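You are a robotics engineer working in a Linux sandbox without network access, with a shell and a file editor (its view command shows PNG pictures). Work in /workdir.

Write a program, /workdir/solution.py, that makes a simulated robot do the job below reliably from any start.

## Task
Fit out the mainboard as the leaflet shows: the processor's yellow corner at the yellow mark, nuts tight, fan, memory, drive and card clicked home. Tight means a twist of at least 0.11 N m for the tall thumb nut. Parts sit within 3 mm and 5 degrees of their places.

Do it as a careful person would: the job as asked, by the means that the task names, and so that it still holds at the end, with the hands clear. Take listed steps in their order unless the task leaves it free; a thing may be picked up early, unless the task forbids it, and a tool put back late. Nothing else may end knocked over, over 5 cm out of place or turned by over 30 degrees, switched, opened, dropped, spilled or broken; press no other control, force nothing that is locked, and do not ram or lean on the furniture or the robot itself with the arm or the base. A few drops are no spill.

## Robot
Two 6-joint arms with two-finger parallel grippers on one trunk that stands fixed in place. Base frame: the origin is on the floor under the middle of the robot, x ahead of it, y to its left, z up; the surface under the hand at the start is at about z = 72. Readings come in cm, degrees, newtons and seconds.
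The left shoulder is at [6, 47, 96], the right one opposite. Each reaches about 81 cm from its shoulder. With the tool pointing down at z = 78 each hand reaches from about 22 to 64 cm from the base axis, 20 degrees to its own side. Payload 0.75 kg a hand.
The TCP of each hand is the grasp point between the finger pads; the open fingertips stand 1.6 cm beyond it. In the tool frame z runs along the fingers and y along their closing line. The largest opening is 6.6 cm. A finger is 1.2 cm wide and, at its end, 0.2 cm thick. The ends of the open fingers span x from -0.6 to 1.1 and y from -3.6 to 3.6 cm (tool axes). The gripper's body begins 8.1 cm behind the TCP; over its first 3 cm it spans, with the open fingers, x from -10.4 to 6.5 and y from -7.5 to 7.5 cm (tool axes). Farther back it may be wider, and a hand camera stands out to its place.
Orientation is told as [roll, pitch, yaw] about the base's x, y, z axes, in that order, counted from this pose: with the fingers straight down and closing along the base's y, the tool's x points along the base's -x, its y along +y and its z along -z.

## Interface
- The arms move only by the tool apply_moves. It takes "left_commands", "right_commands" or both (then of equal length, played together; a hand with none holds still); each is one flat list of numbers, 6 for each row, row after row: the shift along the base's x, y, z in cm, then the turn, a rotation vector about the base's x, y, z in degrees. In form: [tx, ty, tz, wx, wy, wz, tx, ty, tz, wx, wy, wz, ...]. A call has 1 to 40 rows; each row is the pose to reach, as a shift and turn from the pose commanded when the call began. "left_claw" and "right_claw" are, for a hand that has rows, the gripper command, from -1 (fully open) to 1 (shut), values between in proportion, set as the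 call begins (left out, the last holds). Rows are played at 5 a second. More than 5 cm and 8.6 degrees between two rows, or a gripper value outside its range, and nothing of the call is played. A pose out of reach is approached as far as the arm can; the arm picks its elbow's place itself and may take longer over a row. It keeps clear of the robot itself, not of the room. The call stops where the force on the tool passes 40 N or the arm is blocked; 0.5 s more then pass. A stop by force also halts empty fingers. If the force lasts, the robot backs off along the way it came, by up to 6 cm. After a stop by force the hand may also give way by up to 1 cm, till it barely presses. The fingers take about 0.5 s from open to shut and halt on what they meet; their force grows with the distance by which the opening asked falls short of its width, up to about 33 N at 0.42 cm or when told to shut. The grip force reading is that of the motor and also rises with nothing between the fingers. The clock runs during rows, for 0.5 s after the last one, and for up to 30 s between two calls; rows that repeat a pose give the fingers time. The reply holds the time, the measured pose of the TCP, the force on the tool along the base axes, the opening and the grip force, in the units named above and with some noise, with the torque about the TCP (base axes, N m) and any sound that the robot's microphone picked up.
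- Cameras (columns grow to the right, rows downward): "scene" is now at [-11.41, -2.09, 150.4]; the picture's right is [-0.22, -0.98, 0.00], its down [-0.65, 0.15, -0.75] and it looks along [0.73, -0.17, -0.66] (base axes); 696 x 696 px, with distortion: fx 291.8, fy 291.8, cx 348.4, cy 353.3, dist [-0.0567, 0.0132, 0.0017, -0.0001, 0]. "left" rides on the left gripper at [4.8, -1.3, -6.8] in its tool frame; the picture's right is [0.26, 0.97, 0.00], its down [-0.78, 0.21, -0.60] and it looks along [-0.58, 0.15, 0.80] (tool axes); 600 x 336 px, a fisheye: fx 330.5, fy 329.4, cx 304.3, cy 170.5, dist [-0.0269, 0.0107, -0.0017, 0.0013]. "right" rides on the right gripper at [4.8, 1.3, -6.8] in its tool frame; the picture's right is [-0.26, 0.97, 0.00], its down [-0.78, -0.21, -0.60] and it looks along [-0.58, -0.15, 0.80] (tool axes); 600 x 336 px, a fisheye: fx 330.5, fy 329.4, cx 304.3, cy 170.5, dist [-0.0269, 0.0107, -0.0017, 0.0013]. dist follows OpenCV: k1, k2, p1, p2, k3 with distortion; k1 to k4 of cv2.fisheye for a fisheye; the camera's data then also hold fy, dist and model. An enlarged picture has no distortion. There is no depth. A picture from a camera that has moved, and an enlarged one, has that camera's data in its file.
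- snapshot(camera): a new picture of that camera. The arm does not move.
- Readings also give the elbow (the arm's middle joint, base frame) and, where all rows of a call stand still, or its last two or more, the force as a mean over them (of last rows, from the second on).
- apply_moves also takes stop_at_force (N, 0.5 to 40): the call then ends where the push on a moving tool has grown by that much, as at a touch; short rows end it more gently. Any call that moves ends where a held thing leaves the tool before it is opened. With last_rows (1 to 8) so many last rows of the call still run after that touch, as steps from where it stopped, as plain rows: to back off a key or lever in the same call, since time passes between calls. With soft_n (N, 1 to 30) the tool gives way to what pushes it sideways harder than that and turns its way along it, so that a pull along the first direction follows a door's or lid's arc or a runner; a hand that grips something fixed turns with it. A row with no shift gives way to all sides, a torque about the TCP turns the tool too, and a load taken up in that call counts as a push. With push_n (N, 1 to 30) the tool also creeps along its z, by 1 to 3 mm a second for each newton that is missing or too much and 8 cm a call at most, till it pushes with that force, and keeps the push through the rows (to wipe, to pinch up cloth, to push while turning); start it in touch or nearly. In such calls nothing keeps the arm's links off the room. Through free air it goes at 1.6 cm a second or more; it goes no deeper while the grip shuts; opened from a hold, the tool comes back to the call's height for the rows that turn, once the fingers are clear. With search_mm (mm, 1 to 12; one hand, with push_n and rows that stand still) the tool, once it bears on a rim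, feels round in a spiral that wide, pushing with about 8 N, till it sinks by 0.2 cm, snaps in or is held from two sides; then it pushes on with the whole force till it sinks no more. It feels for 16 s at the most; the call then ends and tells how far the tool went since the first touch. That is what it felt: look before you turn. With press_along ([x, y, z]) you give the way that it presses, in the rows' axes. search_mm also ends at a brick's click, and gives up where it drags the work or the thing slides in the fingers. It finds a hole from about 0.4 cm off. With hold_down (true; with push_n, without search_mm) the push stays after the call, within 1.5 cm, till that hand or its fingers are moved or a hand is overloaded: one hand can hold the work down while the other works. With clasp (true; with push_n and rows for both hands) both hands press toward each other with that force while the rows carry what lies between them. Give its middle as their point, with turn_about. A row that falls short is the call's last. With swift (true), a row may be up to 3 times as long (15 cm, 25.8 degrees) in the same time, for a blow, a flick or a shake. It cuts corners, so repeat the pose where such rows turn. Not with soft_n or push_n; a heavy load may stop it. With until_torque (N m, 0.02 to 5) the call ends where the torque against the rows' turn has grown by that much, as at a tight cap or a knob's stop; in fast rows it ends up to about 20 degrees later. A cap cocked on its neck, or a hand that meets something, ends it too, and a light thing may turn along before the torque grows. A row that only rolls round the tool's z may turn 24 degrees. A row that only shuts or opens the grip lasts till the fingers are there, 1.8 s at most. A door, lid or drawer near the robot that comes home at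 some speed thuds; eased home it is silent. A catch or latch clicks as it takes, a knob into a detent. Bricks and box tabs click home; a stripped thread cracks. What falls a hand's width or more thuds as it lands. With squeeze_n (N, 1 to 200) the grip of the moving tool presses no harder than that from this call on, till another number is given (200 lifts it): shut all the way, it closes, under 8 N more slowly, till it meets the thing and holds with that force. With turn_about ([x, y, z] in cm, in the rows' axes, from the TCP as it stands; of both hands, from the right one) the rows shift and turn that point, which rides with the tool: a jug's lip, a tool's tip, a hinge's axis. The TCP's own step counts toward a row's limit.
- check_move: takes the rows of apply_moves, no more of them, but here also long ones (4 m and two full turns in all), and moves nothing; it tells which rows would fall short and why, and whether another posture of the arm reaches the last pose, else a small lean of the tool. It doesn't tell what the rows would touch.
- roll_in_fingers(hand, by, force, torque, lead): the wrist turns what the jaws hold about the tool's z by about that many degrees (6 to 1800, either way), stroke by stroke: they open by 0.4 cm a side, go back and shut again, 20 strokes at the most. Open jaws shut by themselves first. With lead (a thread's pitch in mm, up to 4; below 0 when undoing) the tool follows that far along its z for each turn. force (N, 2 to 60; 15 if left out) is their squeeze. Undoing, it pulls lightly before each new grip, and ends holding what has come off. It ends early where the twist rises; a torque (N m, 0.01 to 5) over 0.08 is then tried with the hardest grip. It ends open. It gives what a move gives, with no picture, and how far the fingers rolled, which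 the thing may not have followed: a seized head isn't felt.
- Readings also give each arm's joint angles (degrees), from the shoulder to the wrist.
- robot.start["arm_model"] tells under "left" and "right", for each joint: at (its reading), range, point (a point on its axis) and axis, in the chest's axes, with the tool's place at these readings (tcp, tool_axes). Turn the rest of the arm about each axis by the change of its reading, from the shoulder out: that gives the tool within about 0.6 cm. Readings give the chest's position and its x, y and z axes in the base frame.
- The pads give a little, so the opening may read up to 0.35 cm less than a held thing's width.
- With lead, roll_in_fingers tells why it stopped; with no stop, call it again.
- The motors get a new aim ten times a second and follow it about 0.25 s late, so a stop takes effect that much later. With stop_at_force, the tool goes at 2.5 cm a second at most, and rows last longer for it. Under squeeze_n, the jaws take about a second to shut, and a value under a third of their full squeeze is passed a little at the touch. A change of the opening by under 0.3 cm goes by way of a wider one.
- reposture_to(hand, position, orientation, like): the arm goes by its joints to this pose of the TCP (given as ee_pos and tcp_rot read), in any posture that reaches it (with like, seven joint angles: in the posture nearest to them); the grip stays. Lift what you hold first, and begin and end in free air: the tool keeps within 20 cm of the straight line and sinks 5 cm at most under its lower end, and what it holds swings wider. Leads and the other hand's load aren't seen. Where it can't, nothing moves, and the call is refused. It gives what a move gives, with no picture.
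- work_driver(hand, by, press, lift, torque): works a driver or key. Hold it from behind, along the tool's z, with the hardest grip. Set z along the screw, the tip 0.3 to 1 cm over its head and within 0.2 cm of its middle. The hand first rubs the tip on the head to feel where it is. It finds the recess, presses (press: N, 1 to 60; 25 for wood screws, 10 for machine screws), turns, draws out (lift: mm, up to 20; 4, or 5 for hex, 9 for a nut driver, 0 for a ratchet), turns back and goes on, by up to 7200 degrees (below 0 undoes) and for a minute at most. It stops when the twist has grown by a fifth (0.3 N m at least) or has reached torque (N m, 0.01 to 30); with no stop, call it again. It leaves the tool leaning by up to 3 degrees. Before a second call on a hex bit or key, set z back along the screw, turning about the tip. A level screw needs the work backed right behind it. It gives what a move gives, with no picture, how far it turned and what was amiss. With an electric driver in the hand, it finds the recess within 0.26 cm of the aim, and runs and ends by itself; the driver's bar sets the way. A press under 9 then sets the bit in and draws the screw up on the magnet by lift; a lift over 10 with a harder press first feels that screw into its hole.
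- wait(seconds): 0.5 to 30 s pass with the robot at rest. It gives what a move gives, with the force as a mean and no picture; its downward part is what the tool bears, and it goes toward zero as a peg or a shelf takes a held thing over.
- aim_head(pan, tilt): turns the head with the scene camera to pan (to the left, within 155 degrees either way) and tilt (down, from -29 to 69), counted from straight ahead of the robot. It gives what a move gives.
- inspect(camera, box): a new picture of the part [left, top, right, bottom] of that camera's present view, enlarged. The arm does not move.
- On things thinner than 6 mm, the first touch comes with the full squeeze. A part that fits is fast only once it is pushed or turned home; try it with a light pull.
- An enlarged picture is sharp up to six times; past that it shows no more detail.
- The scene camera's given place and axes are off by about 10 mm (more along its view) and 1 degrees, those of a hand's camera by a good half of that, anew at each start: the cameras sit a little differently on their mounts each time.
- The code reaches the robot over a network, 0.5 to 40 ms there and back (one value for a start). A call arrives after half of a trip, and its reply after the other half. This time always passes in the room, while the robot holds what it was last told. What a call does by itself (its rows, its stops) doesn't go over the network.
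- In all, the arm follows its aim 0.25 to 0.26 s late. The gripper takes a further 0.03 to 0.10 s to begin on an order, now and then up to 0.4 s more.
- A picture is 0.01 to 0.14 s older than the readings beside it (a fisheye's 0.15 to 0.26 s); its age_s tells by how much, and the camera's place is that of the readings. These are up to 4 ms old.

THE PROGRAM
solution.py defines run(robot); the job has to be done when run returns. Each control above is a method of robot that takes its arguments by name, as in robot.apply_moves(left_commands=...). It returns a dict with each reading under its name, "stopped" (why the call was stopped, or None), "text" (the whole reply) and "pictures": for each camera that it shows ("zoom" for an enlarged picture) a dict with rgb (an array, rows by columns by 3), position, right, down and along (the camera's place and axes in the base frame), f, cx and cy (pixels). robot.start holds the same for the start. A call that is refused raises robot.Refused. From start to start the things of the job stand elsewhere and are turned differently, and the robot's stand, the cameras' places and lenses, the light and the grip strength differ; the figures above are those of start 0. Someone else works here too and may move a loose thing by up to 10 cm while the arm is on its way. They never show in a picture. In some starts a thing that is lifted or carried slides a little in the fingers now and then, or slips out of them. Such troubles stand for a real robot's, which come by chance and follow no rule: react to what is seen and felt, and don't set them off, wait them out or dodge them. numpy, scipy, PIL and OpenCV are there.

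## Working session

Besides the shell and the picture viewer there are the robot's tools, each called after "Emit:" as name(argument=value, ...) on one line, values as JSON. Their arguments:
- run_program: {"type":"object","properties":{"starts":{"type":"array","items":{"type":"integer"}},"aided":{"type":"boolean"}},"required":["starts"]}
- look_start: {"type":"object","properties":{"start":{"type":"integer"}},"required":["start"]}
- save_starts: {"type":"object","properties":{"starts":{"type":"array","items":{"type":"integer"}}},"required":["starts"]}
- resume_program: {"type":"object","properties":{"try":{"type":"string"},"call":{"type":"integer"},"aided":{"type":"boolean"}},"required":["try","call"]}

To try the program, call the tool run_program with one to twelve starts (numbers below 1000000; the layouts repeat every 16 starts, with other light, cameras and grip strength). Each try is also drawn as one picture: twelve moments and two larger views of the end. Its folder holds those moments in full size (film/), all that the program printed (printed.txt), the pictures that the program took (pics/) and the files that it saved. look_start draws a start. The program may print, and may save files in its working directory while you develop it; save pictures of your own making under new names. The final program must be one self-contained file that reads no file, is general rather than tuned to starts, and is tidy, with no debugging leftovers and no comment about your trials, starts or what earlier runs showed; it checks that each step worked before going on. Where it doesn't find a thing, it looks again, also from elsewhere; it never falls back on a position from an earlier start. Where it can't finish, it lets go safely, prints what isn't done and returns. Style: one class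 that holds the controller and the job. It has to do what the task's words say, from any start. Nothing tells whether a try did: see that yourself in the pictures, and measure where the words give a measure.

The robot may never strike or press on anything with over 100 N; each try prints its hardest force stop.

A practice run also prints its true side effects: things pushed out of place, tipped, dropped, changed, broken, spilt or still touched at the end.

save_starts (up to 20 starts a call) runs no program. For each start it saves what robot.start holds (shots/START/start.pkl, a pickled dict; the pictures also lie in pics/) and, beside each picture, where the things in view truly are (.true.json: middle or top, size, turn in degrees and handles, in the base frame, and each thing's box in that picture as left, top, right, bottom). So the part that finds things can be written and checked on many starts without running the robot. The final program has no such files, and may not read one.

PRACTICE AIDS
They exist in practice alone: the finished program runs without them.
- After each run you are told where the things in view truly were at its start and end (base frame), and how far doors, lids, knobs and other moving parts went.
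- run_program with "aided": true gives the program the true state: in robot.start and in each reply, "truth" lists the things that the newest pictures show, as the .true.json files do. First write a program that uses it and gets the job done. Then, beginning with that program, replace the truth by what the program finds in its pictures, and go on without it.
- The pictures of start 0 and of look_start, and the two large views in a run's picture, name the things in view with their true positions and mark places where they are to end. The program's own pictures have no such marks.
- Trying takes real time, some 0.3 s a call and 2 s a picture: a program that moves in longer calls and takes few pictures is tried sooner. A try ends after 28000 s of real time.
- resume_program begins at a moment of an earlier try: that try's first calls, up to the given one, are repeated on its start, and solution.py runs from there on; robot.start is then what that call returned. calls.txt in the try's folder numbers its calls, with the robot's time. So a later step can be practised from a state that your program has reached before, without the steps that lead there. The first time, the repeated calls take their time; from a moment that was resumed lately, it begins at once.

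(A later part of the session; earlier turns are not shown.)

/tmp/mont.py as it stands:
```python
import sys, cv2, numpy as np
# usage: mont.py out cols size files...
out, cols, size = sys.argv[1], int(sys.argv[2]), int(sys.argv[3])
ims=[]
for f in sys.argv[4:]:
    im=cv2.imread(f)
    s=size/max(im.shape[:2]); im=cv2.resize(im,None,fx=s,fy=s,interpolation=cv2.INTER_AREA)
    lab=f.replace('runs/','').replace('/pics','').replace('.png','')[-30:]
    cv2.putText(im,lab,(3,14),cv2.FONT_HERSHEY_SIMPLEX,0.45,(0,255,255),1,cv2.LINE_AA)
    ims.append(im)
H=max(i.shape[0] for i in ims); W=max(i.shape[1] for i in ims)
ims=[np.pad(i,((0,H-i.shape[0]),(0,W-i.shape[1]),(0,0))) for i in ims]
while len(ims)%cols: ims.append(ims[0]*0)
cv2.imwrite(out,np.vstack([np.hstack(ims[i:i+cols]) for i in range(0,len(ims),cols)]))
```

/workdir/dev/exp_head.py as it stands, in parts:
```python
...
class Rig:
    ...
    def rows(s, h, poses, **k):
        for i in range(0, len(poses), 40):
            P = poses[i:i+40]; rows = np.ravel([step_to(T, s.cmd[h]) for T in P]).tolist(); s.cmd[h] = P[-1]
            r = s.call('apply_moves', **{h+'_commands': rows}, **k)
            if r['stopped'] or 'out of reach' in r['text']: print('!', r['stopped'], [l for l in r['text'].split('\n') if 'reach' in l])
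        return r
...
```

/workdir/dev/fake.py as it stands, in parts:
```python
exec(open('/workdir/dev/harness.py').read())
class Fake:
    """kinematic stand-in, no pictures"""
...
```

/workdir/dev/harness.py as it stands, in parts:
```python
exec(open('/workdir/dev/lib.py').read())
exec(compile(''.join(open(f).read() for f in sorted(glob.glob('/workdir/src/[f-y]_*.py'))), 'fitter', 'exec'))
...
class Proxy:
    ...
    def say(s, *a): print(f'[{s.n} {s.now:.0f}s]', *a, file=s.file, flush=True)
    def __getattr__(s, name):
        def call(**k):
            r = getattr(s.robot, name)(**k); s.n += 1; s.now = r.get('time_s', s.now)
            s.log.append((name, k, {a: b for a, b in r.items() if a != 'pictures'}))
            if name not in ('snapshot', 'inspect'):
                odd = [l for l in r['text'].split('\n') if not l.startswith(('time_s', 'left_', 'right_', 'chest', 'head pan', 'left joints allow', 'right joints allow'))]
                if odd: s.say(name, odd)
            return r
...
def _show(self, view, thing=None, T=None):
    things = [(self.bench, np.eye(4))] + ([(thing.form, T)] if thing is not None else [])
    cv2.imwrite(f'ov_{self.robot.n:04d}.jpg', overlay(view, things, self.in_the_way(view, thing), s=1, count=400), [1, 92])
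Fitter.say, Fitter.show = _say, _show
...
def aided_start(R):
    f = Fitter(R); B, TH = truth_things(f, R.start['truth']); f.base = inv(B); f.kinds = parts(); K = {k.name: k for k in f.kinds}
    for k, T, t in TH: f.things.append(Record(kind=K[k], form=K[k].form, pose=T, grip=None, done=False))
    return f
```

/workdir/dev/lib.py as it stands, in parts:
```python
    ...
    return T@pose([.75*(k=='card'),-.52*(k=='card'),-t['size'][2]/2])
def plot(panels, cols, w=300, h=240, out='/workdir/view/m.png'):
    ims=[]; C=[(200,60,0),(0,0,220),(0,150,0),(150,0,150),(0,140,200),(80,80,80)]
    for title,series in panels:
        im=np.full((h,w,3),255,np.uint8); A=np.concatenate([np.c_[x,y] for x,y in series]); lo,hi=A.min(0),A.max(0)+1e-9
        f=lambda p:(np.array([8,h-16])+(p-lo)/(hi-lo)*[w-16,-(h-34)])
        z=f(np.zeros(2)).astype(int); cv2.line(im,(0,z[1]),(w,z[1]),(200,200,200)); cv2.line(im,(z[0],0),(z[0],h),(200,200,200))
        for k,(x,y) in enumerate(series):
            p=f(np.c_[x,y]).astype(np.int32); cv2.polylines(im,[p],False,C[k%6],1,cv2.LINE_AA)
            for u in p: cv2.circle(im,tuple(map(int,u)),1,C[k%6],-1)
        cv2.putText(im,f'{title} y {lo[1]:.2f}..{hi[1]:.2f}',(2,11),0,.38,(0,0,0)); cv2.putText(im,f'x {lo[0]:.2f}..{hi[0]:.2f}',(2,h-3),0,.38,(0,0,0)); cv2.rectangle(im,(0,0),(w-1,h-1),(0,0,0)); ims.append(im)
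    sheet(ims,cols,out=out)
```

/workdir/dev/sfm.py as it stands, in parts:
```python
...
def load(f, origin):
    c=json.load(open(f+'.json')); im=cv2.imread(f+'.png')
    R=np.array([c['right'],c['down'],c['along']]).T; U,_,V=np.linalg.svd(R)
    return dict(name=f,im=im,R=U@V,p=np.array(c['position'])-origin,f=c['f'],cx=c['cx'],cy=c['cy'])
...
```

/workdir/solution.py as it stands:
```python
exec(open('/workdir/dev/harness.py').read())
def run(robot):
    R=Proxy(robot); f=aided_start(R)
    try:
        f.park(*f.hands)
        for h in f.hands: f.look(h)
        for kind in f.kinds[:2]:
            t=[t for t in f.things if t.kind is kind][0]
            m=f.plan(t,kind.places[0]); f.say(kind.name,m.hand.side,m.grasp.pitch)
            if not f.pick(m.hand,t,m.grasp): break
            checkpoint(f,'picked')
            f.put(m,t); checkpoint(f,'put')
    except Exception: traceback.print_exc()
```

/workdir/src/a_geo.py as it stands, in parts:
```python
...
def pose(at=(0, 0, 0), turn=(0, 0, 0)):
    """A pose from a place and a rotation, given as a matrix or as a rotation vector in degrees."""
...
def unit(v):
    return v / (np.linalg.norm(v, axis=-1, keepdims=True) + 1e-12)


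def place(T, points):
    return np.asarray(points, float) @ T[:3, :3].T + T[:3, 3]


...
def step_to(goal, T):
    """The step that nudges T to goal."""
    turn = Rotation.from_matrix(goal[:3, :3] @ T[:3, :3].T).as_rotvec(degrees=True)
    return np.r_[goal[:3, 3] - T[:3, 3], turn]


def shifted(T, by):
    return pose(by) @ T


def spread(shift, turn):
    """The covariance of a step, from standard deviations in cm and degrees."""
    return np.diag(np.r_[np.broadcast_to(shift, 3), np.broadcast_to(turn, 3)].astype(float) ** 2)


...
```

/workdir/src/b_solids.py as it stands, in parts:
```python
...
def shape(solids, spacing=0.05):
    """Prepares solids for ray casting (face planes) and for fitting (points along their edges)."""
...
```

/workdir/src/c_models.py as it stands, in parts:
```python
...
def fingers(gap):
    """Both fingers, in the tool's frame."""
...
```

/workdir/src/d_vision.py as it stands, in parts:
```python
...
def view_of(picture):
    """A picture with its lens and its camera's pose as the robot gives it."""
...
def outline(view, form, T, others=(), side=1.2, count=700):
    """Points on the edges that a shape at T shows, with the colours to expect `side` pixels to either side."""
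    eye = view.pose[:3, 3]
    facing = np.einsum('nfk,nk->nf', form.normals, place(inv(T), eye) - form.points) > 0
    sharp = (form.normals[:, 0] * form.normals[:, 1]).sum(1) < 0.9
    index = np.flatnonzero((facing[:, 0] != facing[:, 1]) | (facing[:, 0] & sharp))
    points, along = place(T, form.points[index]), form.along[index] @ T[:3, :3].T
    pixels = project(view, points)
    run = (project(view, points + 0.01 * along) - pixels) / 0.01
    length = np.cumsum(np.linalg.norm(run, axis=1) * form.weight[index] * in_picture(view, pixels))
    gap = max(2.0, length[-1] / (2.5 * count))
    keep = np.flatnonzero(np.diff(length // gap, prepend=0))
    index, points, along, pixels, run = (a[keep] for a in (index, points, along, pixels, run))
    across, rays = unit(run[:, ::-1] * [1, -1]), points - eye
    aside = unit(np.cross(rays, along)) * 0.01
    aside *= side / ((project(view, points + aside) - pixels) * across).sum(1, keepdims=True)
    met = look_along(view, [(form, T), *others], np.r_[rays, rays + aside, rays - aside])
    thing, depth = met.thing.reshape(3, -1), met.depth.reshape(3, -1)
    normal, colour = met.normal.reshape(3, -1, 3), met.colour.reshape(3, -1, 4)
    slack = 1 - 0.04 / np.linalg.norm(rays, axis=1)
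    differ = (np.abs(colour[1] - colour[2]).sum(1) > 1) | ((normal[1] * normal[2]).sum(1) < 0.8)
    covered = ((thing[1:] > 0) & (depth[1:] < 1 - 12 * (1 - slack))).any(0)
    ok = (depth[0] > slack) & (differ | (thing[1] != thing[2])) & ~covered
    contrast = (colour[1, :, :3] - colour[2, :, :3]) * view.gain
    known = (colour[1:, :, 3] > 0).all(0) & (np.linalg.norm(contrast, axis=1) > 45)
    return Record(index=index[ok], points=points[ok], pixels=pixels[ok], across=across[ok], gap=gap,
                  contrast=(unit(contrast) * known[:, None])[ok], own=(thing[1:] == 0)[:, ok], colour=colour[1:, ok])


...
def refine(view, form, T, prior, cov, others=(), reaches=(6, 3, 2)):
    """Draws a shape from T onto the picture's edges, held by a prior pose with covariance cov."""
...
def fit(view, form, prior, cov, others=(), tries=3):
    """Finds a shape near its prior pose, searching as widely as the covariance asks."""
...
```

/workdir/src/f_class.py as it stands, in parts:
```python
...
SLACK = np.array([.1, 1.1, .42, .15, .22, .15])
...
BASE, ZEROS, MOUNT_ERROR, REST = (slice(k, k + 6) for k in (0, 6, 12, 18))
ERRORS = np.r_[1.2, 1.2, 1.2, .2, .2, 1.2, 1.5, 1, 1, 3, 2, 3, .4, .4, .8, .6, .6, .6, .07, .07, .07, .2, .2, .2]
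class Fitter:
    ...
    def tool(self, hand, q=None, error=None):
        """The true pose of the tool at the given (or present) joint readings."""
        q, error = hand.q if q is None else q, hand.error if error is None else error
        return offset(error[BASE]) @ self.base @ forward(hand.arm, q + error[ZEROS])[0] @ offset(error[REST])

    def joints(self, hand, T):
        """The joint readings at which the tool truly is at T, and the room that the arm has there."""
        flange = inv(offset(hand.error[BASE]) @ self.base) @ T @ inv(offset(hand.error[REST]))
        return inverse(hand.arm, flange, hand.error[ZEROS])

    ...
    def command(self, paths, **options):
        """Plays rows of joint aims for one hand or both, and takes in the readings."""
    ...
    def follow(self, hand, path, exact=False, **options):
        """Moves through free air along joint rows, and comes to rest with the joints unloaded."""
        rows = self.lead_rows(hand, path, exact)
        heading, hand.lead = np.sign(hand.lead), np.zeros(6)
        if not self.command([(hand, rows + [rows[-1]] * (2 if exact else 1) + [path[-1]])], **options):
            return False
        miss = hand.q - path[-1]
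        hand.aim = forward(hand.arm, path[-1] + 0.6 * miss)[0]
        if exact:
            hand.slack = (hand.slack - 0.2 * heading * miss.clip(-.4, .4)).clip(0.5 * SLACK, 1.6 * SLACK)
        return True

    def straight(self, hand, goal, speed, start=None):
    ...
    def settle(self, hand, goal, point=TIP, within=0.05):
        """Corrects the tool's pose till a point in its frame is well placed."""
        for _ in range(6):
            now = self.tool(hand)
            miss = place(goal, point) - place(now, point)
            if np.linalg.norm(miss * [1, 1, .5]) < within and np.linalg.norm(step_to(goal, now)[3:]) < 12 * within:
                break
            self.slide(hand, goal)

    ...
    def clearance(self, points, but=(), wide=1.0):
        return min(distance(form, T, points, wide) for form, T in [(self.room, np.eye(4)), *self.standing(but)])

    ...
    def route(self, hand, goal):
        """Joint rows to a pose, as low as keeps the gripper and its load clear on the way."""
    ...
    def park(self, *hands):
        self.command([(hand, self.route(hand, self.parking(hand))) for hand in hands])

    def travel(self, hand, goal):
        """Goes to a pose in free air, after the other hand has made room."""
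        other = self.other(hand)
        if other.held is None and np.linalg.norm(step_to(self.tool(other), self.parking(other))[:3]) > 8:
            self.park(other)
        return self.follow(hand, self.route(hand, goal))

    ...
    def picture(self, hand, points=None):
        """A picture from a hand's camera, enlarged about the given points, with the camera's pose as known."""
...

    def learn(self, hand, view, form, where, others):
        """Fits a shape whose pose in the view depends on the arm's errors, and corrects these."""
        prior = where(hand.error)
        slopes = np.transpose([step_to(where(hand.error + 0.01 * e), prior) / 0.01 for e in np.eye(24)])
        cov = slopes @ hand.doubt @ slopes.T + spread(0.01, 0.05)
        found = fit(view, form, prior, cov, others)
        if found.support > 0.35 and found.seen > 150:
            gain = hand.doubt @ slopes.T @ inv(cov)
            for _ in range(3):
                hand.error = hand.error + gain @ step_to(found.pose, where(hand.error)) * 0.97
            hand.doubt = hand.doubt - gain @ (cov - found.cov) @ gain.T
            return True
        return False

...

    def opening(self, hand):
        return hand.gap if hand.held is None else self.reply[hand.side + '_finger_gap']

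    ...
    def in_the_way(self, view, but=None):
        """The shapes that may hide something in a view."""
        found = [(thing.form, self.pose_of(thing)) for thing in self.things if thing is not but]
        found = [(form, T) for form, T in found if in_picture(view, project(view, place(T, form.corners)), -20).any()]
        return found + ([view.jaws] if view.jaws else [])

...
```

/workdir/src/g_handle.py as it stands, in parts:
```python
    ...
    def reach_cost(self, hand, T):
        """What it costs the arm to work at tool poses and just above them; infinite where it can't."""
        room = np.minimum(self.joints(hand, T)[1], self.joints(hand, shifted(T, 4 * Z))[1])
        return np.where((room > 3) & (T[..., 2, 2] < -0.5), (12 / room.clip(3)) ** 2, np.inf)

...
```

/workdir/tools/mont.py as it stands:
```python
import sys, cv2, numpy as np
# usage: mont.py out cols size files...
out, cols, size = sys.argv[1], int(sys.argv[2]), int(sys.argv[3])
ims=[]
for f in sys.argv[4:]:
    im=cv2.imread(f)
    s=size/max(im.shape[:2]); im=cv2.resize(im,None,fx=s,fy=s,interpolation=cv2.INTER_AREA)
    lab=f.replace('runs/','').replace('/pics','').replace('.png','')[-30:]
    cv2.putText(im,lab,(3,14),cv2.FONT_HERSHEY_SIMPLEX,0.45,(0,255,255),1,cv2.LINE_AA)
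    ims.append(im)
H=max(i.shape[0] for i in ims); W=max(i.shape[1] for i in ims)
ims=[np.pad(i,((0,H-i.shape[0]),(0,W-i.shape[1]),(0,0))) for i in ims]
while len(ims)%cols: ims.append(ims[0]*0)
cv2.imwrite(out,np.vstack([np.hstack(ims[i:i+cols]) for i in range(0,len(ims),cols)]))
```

View /workdir/view/m.png

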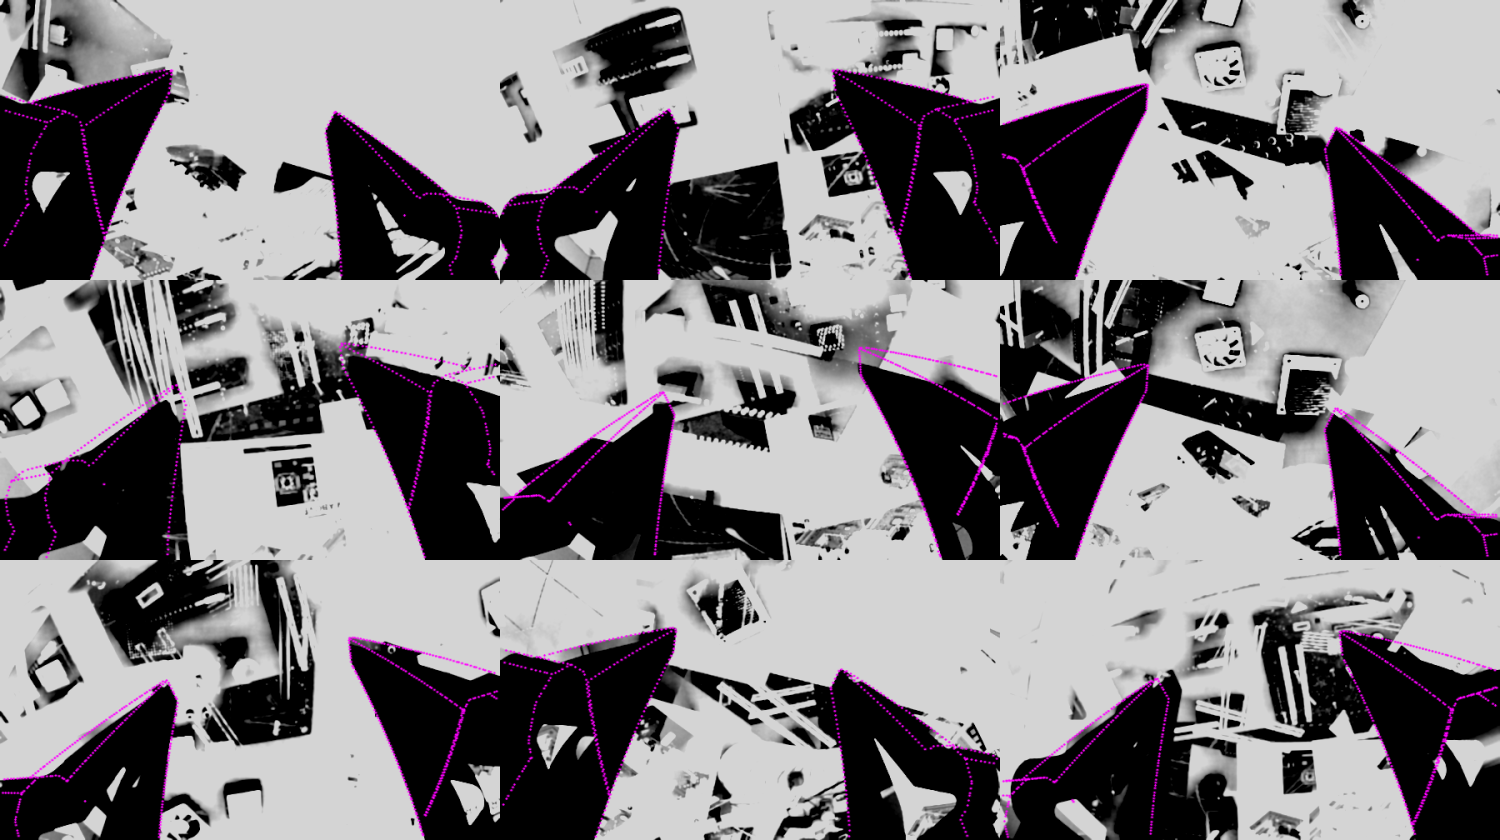

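```bash
cd /workdir; python3 - <<'E'
s=open('src/f_class.py').read()
a=s.index("    def learn("); b=s.index("    def opening(")
s=s[:a]+'''    def learn(self, hand, where, find):
        """Corrects the arm's errors from a shape that is found in a picture, and whose pose there depends on them."""
        prior = where(hand.error)
        slopes = np.transpose([step_to(where(hand.error + 0.01 * e), prior) / 0.01 for e in np.eye(24)])
        cov = slopes @ hand.doubt @ slopes.T + spread(0.01, 0.05)
        found = find(prior, cov)
        self.say('learn', round(found.support, 2), round(found.seen), step_to(found.pose, prior))  #DEV
        if found.support < 0.5:
            return False
        gain = hand.doubt @ slopes.T @ inv(cov)
        for _ in range(3):
            hand.error = hand.error + gain @ step_to(found.pose, where(hand.error)) * 0.97
        hand.doubt = hand.doubt - gain @ (cov - found.cov) @ gain.T
        return True

    def find_fingers(self, hand, views):
        """Learns how the camera sits on the hand from the pose of the open fingers that suits all the views best."""
        jaws, backdrop = shape(fingers(OPEN)), [(shape([box(500, 500, (60, 61), WHITE)], 1000), np.eye(4))]
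        for view in views:
            view.pose = hand.mount

        def find(prior, cov):
            guesses = [fit(view, jaws, prior, cov, backdrop, 6).pose for view in views]
            rounds = [[refine(view, jaws, guess, prior, cov, backdrop, (3, 2)) for view in views] for guess in guesses]
            return max(max(rounds, key=lambda fits: sum(f.support for f in fits)), key=lambda f: f.support)

        return self.learn(hand, lambda error: hand.mount @ inv(self.eye(hand, error)), find)

    def look(self, hand, points=None):
        """Takes a picture and, if the mainboard is in it, sharpens what is known of the hand's pose."""
        view = self.picture(hand, points)
        kept = np.exp(-np.abs(hand.q - hand.seen_at).max() / 25 - 0.05)
        fading = np.r_[np.ones(18), np.full(6, kept)]
        hand.error, hand.seen_at = hand.error * fading, hand.q
        hand.doubt = hand.doubt * np.outer(fading, fading) + np.diag((1 - fading ** 2) * ERRORS ** 2)
        jaws, view.placed = shape(fingers(self.opening(hand))), False
        view.jaws = jaws, self.tool(hand)
        others = self.in_the_way(view)
        edges = outline(view, self.bench, np.eye(4), others, count=200)
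        if (np.abs(edges.points[:, :2]).max(1) < 11).sum() * edges.gap > 1000:
            for _ in range(2):
                view.placed = self.learn(hand, lambda error: view.pose @ inv(self.tool(hand, None, error) @ self.eye(hand, error)),
                                         lambda prior, cov: fit(view, self.bench, prior, cov, others))
                if view.placed:
                    break
                hand.doubt[REST, REST] += spread(0.3, 1)
        view.pose = self.tool(hand) @ self.eye(hand)
        view.jaws = jaws, self.tool(hand)
        return view

    def vantage(self, hand, target, away, twist=0):
        """A pose from which the hand's camera sees a point from about so far away, or None."""
        eye, out = self.eye(hand)[:3, 3], target - place(self.base, hand.arm.shoulder)
        poses, costs = [], []
        for lean in (0, 15, 30, 45):
            for roll in (0, -30, 30, -60, 60):
                turn = pose(turn=np.arctan2(out[1], out[0]) / DEG * Z) @ pose(turn=-lean * Y) @ pose(turn=DOWN)
                turn = turn @ pose(turn=(twist + roll) * Z)
                for extra in (0, 4, 8, 14):
                    poses.append(shifted(turn, target - place(turn, eye + unit(TIP + X - eye) * (away + extra))))
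                    costs.append(lean / 30 + abs(roll) / 30 + extra / 4)
        costs, body = costs + self.reach_cost(hand, np.array(poses)), self.body(hand)
        return next((poses[k] for k in np.argsort(costs)
                     if np.isfinite(costs[k]) and self.clearance(place(poses[k], body)) > 2.9), None)

    def calibrate(self, hand):
        """Looks at the fingers, and at the mainboard from several sides, till the arm's errors are known."""
        views, seen = [view_of(self.robot.start['pictures'][hand.side]), self.picture(hand)], 0
        for twist, away in ((-50, 24), (50, 19), (0, 21), (-80, 20), (80, 23)):
            self.travel(hand, self.vantage(hand, BOARD_TOP * Z, away, twist))
            if views and self.find_fingers(hand, views + [self.picture(hand)]):
                views = []
            seen += not views and self.look(hand).placed
            if seen == 2:
                return
        raise RuntimeError(f"the {hand.side} camera doesn't find the mainboard")

'''+s[b:]
s=s.replace('''        if not self.command([(hand, rows + [rows[-1]] * (2 if exact else 1) + [path[-1]])], **options):
            return False
''','''        if not self.command([(hand, rows + [rows[-1]] * (2 if exact else 1) + [path[-1]])], **options):
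            raise RuntimeError(f'the {hand.side} hand was stopped on its way')
''').replace('''.clip(0.5 * SLACK, 1.6 * SLACK)
        return True
''','''.clip(0.5 * SLACK, 1.6 * SLACK)
''')
s=s.replace('''            if np.linalg.norm(miss * [1, 1, .5])''','''            self.say('  settle', miss, step_to(goal, now)[3:], hand.slack)  #DEV
            if np.linalg.norm(miss * [1, 1, .5])''')
open('src/f_class.py','w').write(s)
s=open('src/d_vision.py').read()
s=s.replace("    gap = max(2.0, length[-1] / (2.5 * count))","    gap = max(2.0, length[-1] / (2.5 * count))")
open('src/d_vision.py','w').write(s)
s=open('dev/harness.py').read()
s=s.replace("""    things = [(self.bench, np.eye(4))] + ([(thing.form, T)] if thing is not None else [])
""","""    things = [(self.bench, np.eye(4))] + ([(thing.form, T)] if thing is not None else []) + ([view.jaws] if view.jaws else [])
""").replace("self.in_the_way(view, thing), s=1","self.in_the_way(view, thing)[:-1], s=1")
s=s.replace("if odd: s.say(name, odd)","""odd = [l.replace('(the readings are from after the stop); the commanded pose is now the measured one', '') for l in odd if l and not l.startswith('stops so far')]
                if odd: s.say(name, odd)""")
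open('dev/harness.py','w').write(s)
E
sed -i 's/for h in f.hands: f.look(h)/f.calibrate(f.left)/' solution.py; python3 - <<'E'
exec(open('/workdir/dev/fake.py').read().split("if __name__")[0])
os.chdir('/tmp/fake')
for k in (0,7,2):
    f=aided_start(Proxy(Fake(k)))
    for h in f.hands:
        for tw,aw in ((-50,24),(50,19)):
            T=f.vantage(h,3.2*Z,aw,tw); print(k,h.side,T[:3,3],T[:3,2],f.joints(h,T))
E
```

```text
0 left [-9.    6.55 14.54] [ 0.28 -0.41 -0.87] (array([59.42, 57.43, 38.88, -2.28, 53.77, 24.54]), np.float64(12.574103876264815))
0 left [-4.67  9.91 13.3 ] [ 0.28 -0.41 -0.87] (array([ 54.03,  56.47,  43.15,   1.1 ,  50.4 , -52.18]), np.float64(13.532693607839882))
0 right [-2.58 -3.63 18.4 ] [ 0.  0. -1.] (array([ 31.31,  29.88,  76.92,   0.  ,  73.2 , -51.91]), np.float64(40.120428886295336))
0 right [-1.63  1.97 13.78] [ 0.  0. -1.] (array([35.98, 40.83, 66.74,  0.  , 72.44, 52.76]), np.float64(29.172730332233407))
7 left [-6.6   1.36 17.76] [ 0.15 -0.21 -0.97] (array([60.84, 34.68, 71.27, -1.59, 59.11, 55.92]), np.float64(29.650757803923472))
7 left [-2.37  4.88 12.87] [ 0.15 -0.21 -0.97] (array([ 54.63,  36.8 ,  77.41,   0.31,  50.79, -51.09]), np.float64(33.198811374470786))
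7 right [-1.26 -4.55 18.25] [ 0.  0. -1.] (array([ 50.06,  35.39,  67.68,  -0.  ,  76.92, -52.01]), np.float64(34.60524463326459))
7 right [-2.36  1.36 13.68] [ 0.  0. -1.] (array([54.86, 47.45, 54.58,  0.  , 77.96, 52.79]), np.float64(22.54555766168724))
2 left [-6.87  0.31 17.7 ] [ 0.18 -0.18 -0.97] (array([50.5 , 39.86, 62.12, -1.46, 63.09, 55.54]), np.float64(30.140241312113538))
2 left [-3.09  4.47 12.88] [ 0.18 -0.18 -0.97] (array([ 44.43,  41.8 ,  68.14,   0.32,  55.06, -51.16]), np.float64(28.196837497412616))
2 right [-4.02 -7.31 16.61] [ 0.17  0.19 -0.97] (array([ 45.79,  39.71,  64.53,   0.62,  60.77, -52.31]), np.float64(30.287433049291018))
2 right [-4.13 -0.51 13.21] [ 0.17  0.19 -0.97] (array([50.57, 55.27, 41.83, -0.75, 67.92, 52.89]), np.float64(14.733624240974883))
```

Emit:
run_program(starts=[7], aided=true)

```text
start 7: the program ran to its end; ended at 111 s after 60 calls; force stops 0; side effects: none; picture: runs/010_start7/film.png
truly, at the start (base frame, cm): processor middle [37.0, 16.0, 74.4], turned -90.0 degrees; finned heatsink middle [39.8, 36.8, 74.5], turned 116.0 degrees; tall thumb nut middle [23.8, 14.3, 73.9], turned -173.0 degrees; tall thumb nut middle [35.0, 20.4, 75.1], turned -40.0 degrees; tall thumb nut middle [34.2, 24.1, 75.1], turned 175.0 degrees; tall thumb nut middle [24.0, 31.7, 73.9], turned 157.0 degrees; white heatsink fan middle [45.5, 16.0, 73.9], turned -90.0 degrees; red memory stick middle [29.9, -26.5, 75.0], turned -180.0 degrees; red memory stick middle [34.9, -26.5, 75.0], turned -180.0 degrees; plug-in drive middle [32.5, -38.0, 75.0], turned -90.0 degrees; graphics card middle [42.8, -32.6, 75.2], turned 109.0 degrees; test mainboard middle [40.3, -3.0, 75.6], turned -90.0 degrees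; blue kit board middle [38.5, -3.0, 73.2], turned -90.0 degrees; mainboard leaflet middle [64.5, 8.8, 85.7], turned -93.0 degrees
truly, at the end (base frame, cm): finned heatsink middle [42.8, -1.5, 77.6], turned -90.0 degrees; tall thumb nut middle [23.8, 14.3, 73.9], turned -173.0 degrees; tall thumb nut middle [35.0, 20.4, 75.1], turned -40.0 degrees; tall thumb nut middle [34.2, 24.1, 75.1], turned 175.0 degrees; tall thumb nut middle [24.0, 31.7, 73.9], turned 157.0 degrees; white heatsink fan middle [45.5, 16.0, 73.9], turned -90.0 degrees; red memory stick middle [29.9, -26.5, 75.0], turned -180.0 degrees; red memory stick middle [34.9, -26.5, 75.0], turned -180.0 degrees; plug-in drive middle [32.5, -38.0, 75.0], turned -90.0 degrees; graphics card middle [42.7, -32.6, 75.2], turned 109.0 degrees; test mainboard middle [40.3, -3.0, 75.6], turned -90.0 degrees; blue kit board middle [38.5, -3.0, 73.2], turned -90.0 degrees; mainboard leaflet middle [64.5, 8.8, 85.7], turned -93.0 degrees; laptop battery middle [28.0, -64.0, 72.8], turned -89.0 degrees; solid state drive middle [37.0, -60.0, 72.7], turned -92.0 degrees; computer mouse middle [65.4, -30.9, 74.1], turned -94.0 degrees
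```

```bash
cd /workdir/runs/010_start7; cut -c1-200 log.txt
```

```text
[4 10s] learn 0.58 1128 [-0.57 -0.12  1.22 -0.2   0.96  0.74]
[5 10s] learn 0.76 5364 [ 0.76 -0.15  0.41  2.55 -2.97 -5.22]
[7 17s] learn 0.79 6025 [ 0.02 -0.08  0.16 -0.39 -0.16 -0.2 ]
[7 17s] processor left 15
[9 26s] sight processor False 0.89 466 [ 0.09  0.01 -0.19  0.98 -1.04 -0.17]
[11 28s] sight processor False 0.69 797 [-0.1   0.03  0.08  1.84  1.17  0.  ]
[11 28s]   settle [ 0.   -0.1   0.04] [0.91 0.38 0.28] [0.09 1.06 0.5  0.23 0.3  0.23]
[12 30s]   settle [-0.09  0.03 -0.14] [-0.49 -0.17 -0.32] [0.07 1.06 0.42 0.15 0.22 0.15]
[13 32s]   settle [0.12 0.07 0.02] [-0.   -0.17  0.35] [0.09 1.06 0.43 0.12 0.26 0.08]
[14 33s]   settle [-0.02 -0.03  0.04] [-0.18  0.13 -0.11] [0.11 1.06 0.43 0.07 0.24 0.07]
[15 35s] at grasp [ 0.02 -0.02 -0.05 -0.03  0.05  0.07]
[16 36s] gap 3.65 27.7
[18 39s] sight processor False 0.71 748 [-0.11  0.09 -0.09  4.68  2.68  0.26]
[18 39s] checkpoint picked
[20 43s] learn 0.73 1768 [-0.09  0.04 -0.12  0.22  0.35 -0.05]
[20 43s] sight processor True 0.77 748 [ 0.   -0.    0.01 -1.17 -0.09 -0.03]
[20 43s]   settle [-0.18 -0.28 -0.24] [ 0.81  0.26 -0.27] [0.11 1.12 0.37 0.12 0.22 0.1 ]
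[21 45s]   settle [ 0.14 -0.09  0.45] [-0.32 -0.05  0.1 ] [0.09 1.06 0.42 0.09 0.29 0.1 ]
[22 47s]   settle [-0.    0.1   0.12] [0.01 0.21 0.22] [0.11 1.1  0.39 0.11 0.32 0.1 ]
[22 47s] settled [-0.    0.1   0.12  0.01  0.21  0.22]
[23 47s] learn 0.79 1715 [ 0.04  0.13 -0.04  0.12  0.08 -0.07]
[23 47s] sight processor True 0.77 750 [ 0.   -0.01  0.08 -7.2  -1.08  0.08]
[23 47s]   settle [ 0.04  0.22 -0.35] [7.3  1.36 0.05] [0.11 1.1  0.39 0.11 0.32 0.1 ]
[24 50s]   settle [ 0.03 -0.09  0.09] [-0.08 -0.14 -0.01] [0.12 1.11 0.44 0.12 0.33 0.11]
[25 51s]   settle [-0.09  0.05 -0.08] [ 0.24  0.03 -0.04] [0.14 1.11 0.41 0.15 0.33 0.13]
[26 52s]   settle [ 0.2  -0.09  0.19] [-0.4  -0.22 -0.08] [0.11 1.11 0.36 0.13 0.3  0.07]
[27 54s]   settle [-0.    0.17  0.01] [ 0.34  0.22 -0.09] [0.13 1.11 0.38 0.11 0.22 0.1 ]
[28 55s]   settle [-0.17  0.06 -0.43] [0.05 0.05 0.11] [0.11 1.11 0.3  0.11 0.14 0.08]
[29 56s] settled [-0.04 -0.09  0.07 -0.06  0.06  0.06]
[30 58s] down 2 [-0.14  0.03 -0.13  0.34  0.23 -0.11] [0.9, 0.8, 6.4]
[34 61s] learn 0.75 2683 [-0.02 -0.08 -0.06  0.06  0.01 -0.04]
[34 61s] sight processor True 0.78 905 [ 0.04  0.09 -0.07 -1.12 -5.77 -0.11]
[34 61s] put [-0.19 -0.04 -0.05  1.47  5.99  0.01]
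[34 61s] checkpoint put
[34 61s] heatsink left 15
[36 70s] sight heatsink False 0.74 784 [-0.4  -0.38 -0.59 -8.82  2.42 -1.14]
[38 73s] sight heatsink False 0.79 1435 [ 0.07  0.13  0.15 -4.04 -2.44  0.72]
[38 73s]   settle [ 0.07  0.38 -0.28] [-4.29 -3.95  0.5 ] [0.15 1.13 0.29 0.07 0.22 0.16]
[39 75s]   settle [ 0.    0.07 -0.38] [-0.05 -0.29 -0.05] [0.16 1.06 0.36 0.07 0.3  0.18]
[40 77s]   settle [ 0.19  0.01 -0.02] [-0.04 -0.38 -0.08] [0.16 1.07 0.34 0.07 0.35 0.19]
[41 78s]   settle [-0.04  0.    0.02] [ 0.04 -0.02  0.04] [0.15 1.06 0.32 0.08 0.35 0.17]
[42 80s] at grasp [ 0.11  0.02 -0.03 -0.11  0.01 -0.29]
[43 82s] gap 5.55 28.4
[45 84s] sight heatsink False 0.75 1247 [-0.1  -0.04  0.01  0.31  0.07 -0.01]
[45 84s] checkpoint picked
[47 92s] learn 0.79 4443 [-0.01  0.09 -0.27 -0.18  0.21  0.1 ]
[47 92s] sight heatsink True 0.78 1246 [ 0.01  0.03  0.02 -0.02 -0.22 -0.  ]
[47 92s]   settle [-0.15 -0.44  0.42] [-2.67 -2.    0.44] [0.15 1.11 0.23 0.08 0.26 0.19]
[48 95s]   settle [ 0.1  -0.11  0.7 ] [-1.04 -0.99  0.42] [0.16 1.19 0.31 0.08 0.34 0.17]
[49 96s]   settle [ 0.09 -0.09  0.6 ] [-0.74 -0.73  0.02] [0.16 1.27 0.39 0.08 0.35 0.13]
[50 97s]   settle [ 0.05 -0.01 -0.  ] [-0.11 -0.08  0.02] [0.16 1.28 0.4  0.08 0.35 0.14]
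[50 97s] settled [ 0.05 -0.01 -0.   -0.11 -0.08  0.02]
[51 97s] learn 0.79 4816 [-0.02 -0.02  0.17  0.03  0.08 -0.07]
[51 97s] sight heatsink True 0.78 1343 [-0.   -0.07 -0.05 -2.36  0.14  0.04]
[51 97s]   settle [ 0.03  0.02 -0.09] [ 2.32 -0.19 -0.1 ] [0.16 1.28 0.4  0.08 0.35 0.14]
[52 100s]   settle [-0.1  -0.02 -0.6 ] [0.05 0.1  0.26] [0.16 1.35 0.32 0.08 0.27 0.19]
[53 101s]   settle [ 0.09 -0.14  0.26] [-0.28 -0.17  0.17] [0.16 1.33 0.26 0.08 0.27 0.23]
[54 102s]   settle [-0.1   0.16 -0.16] [ 0.33  0.07 -0.17] [0.16 1.35 0.21 0.08 0.27 0.2 ]
[55 104s]   settle [-0.02 -0.05  0.09] [-0.07  0.1  -0.09] [0.16 1.34 0.21 0.07 0.27 0.22]
[55 104s] settled [-0.02 -0.05  0.09 -0.07  0.1  -0.09]
[56 106s] down 2 [ 0.06 -0.07 -0.02  0.11  0.02  0.02] [8.2, -10.0, 8.8]
[60 111s] learn 0.76 4996 [-0.06  0.12  0.01  0.19  0.15 -0.06]
[60 111s] sight heatsink True 0.82 1405 [ 0.03 -0.01 -0.1   0.31 -4.13  0.03]
[60 111s] put [ 0.02 -0.07  0.09 -0.09  4.24 -0.03]
[60 111s] checkpoint put
```

```bash
cd /workdir/runs/010_start7; python3 /workdir/tools/mont.py /workdir/view/m.png 3 600 ov_0011.jpg ov_0018.jpg ov_0023.jpg ov_0034.jpg ov_0051.jpg ov_0060.jpg
```

```text
(no output)
```

View /workdir/view/m.png

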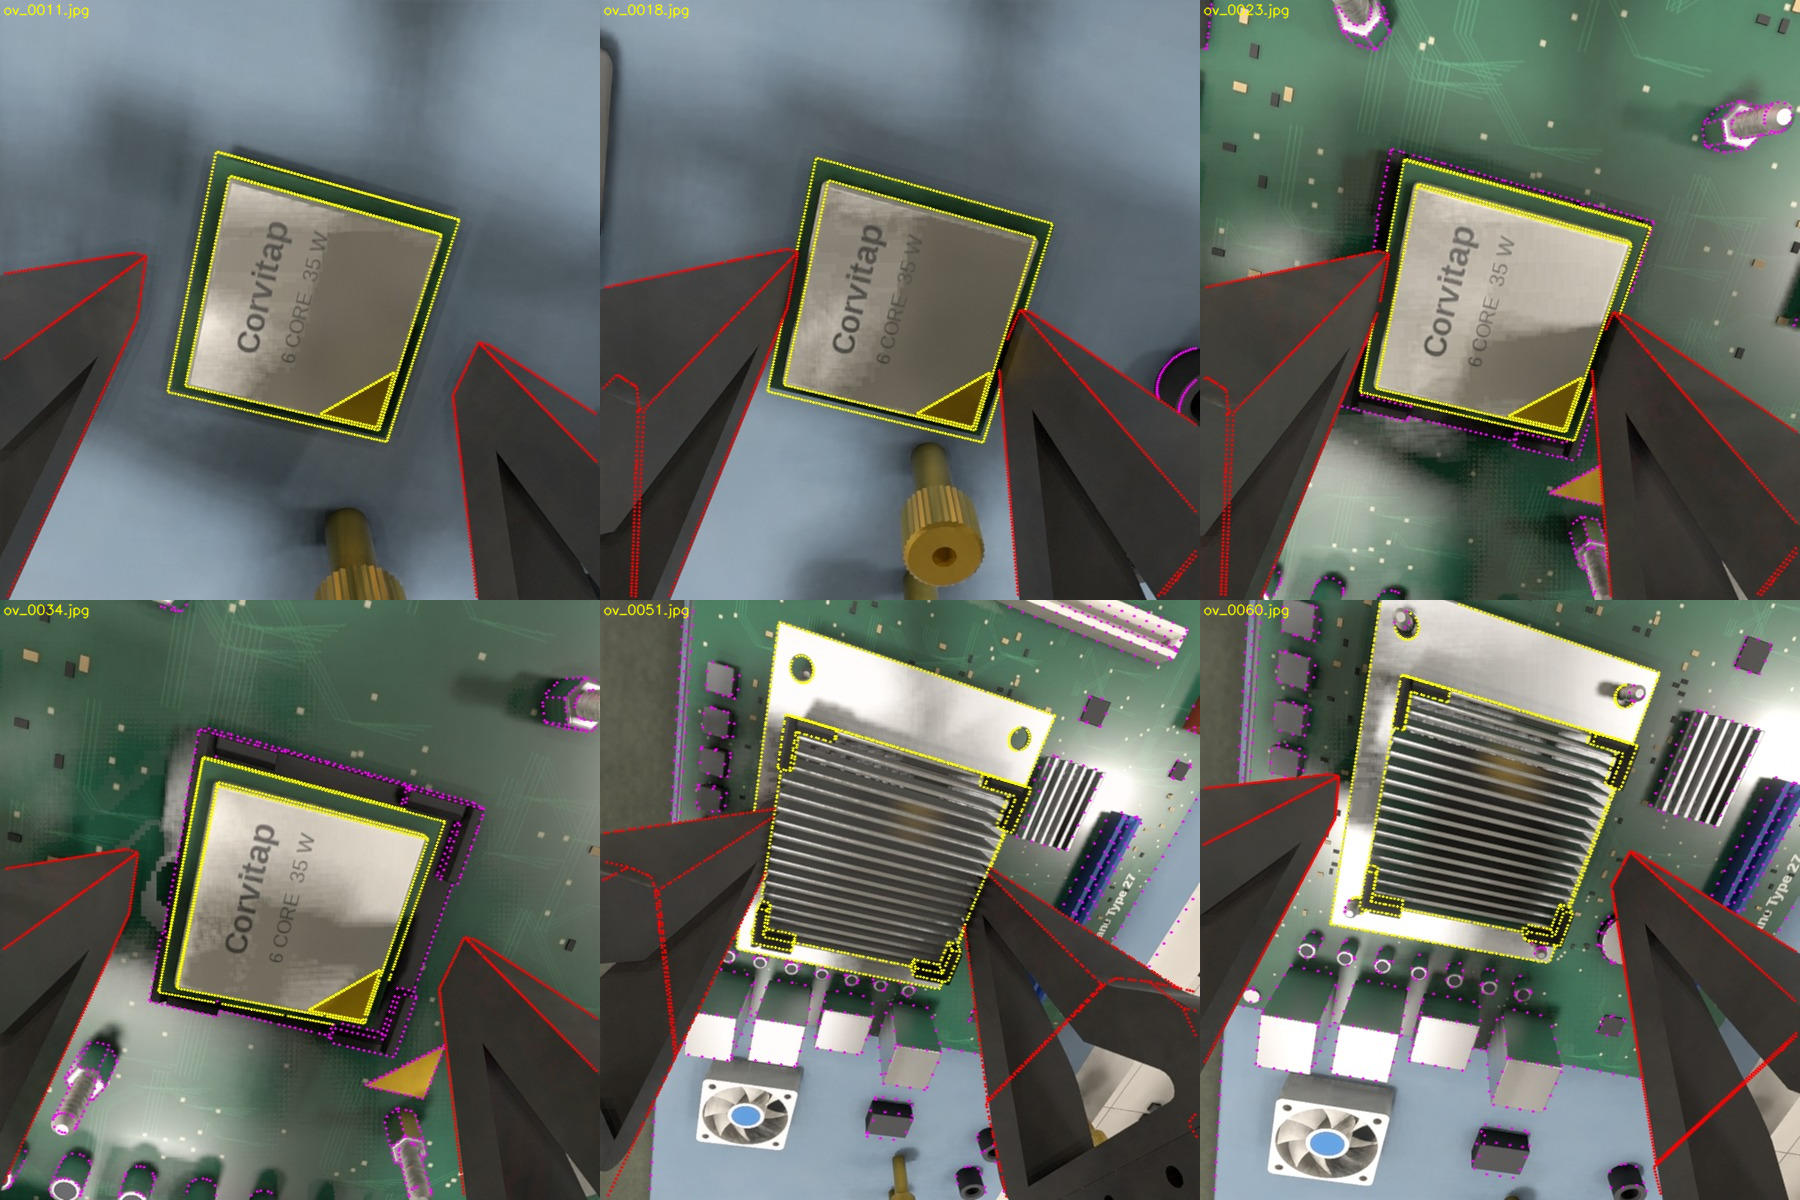

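```bash
cd /workdir; cat > solution.py <<'E'
exec(open('/workdir/dev/harness.py').read())
def run(robot):
    R=Proxy(robot); f=aided_start(R); rng=np.random.default_rng(1); rec=[]
    try:
        f.park(*f.hands)
        for h,at,turn in ((f.left,[0,6,13],[-20,0,0]),(f.right,[-4,-12,13],[0,0,0])):
            f.follow(h,f.route(h,pose(at,pose(turn=turn)[:3,:3]@DOWN)))
        A={h.side:h.q.copy() for h in f.hands}; S={h.side:np.ones(6) for h in f.hands}
        for i in range(110):
            paths=[]
            for h in f.hands:
                a=A[h.side]; s=S[h.side]; flip=rng.random(6)<.3; s=np.where(flip,-s,s)
                d=s*(rng.choice([0,.05,.1,.25,.5],6)+flip*2*SLACK*rng.uniform(.7,1.1,6))
                n=1 if i<55 else 3
                paths.append((h,[a+d*(k+1)/n for k in range(n)]+[a+d]*(1 if i%2 else 0))); A[h.side]=a+d; S[h.side]=s
            f.command(paths)
            rec.append([(A[h.side].copy(),h.q.copy(),f.reply['time_s'],np.array(f.reply[h.side+'_joint angles'])[JOINTS]) for h in f.hands])
    except Exception: traceback.print_exc()
    pickle.dump(rec,open('rec.pkl','wb'))
E
```

```text
(no output)
```

Emit:
run_program(starts=[7], aided=true)

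```text
start 7: the program ran to its end; ended at 128 s after 113 calls; force stops 0; side effects: none; picture: runs/011_start7/film.png
truly, at the start (base frame, cm): processor middle [37.0, 16.0, 74.4], turned -90.0 degrees; finned heatsink middle [39.8, 36.8, 74.5], turned 116.0 degrees; tall thumb nut middle [23.8, 14.3, 73.9], turned -173.0 degrees; tall thumb nut middle [35.0, 20.4, 75.1], turned -40.0 degrees; tall thumb nut middle [34.2, 24.1, 75.1], turned 175.0 degrees; tall thumb nut middle [24.0, 31.7, 73.9], turned 157.0 degrees; white heatsink fan middle [45.5, 16.0, 73.9], turned -90.0 degrees; red memory stick middle [29.9, -26.5, 75.0], turned -180.0 degrees; red memory stick middle [34.9, -26.5, 75.0], turned -180.0 degrees; plug-in drive middle [32.5, -38.0, 75.0], turned -90.0 degrees; graphics card middle [42.8, -32.6, 75.2], turned 109.0 degrees; test mainboard middle [40.3, -3.0, 75.6], turned -90.0 degrees; blue kit board middle [38.5, -3.0, 73.2], turned -90.0 degrees; mainboard leaflet middle [64.5, 8.8, 85.7], turned -93.0 degrees
truly, at the end (base frame, cm): processor middle [37.0, 16.0, 74.4], turned -90.0 degrees; finned heatsink middle [39.8, 36.8, 74.5], turned 116.0 degrees; tall thumb nut middle [23.8, 14.3, 73.9], turned -173.0 degrees; tall thumb nut middle [35.0, 20.4, 75.1], turned -40.0 degrees; tall thumb nut middle [34.2, 24.1, 75.1], turned 175.0 degrees; tall thumb nut middle [24.0, 31.7, 73.9], turned 157.0 degrees; white heatsink fan middle [45.5, 16.0, 73.9], turned -90.0 degrees; red memory stick middle [29.9, -26.5, 75.0], turned -180.0 degrees; red memory stick middle [34.9, -26.5, 75.0], turned -180.0 degrees; plug-in drive middle [32.5, -38.0, 75.0], turned -90.0 degrees; graphics card middle [42.8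, -32.6, 75.2], turned 109.0 degrees; test mainboard middle [40.3, -3.0, 75.6], turned -90.0 degrees; blue kit board middle [38.5, -3.0, 73.2], turned -90.0 degrees; mainboard leaflet middle [64.5, 8.8, 85.7], turned -93.0 degrees; computer mouse middle [65.4, -30.9, 74.1], turned -94.0 degrees; laptop lid middle [85.0, 2.5, 89.9], turned to -0.0 degrees (shut 0.0, open 130.0)
truly, parts that move: laptop lid turns from 0 (shut) to 130 (open) degrees: -0 at the start, -0 to -0 on the way, -0 at the end
```

```bash
cd /workdir; cat > dev/t22.py <<'E'
exec(open('/workdir/dev/lib.py').read())
rec=pickle.load(open('runs/011_start7/rec.pkl','rb')); P_=[]
for h in (0,1):
    A=np.array([r[h][0] for r in rec]); Q=np.array([r[h][1] for r in rec]); print(Q[0],(Q-np.array([r[h][3] for r in rec])).std(0))
    dq=np.diff(Q,axis=0); L=(A-Q)[1:]
    for j in range(6): P_.append((f'{h} j{j} lead vs dq',[(dq[k:k+1,j],L[k:k+1,j]) for k in range(0)] or [(dq[:,j],L[:,j])]))
import types
src=open('/workdir/dev/lib.py').read(); exec(src[src.index('def plot'):].replace("cv2.polylines(im,[p],False,C[k%6],1,cv2.LINE_AA)","pass").replace("1,C[k%6],-1","2,C[k%6],-1"))
plot(P_,6,w=290,h=330)
E
python3 dev/t22.py
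```

```text
[47.27 38.03 77.19 17.16 51.42 38.54] [0.04 0.04 0.06 0.04 0.06 0.05]
[46.47 24.4  96.28 -0.27 58.7  46.91] [0.04 0.04 0.05 0.04 0.06 0.05]
```

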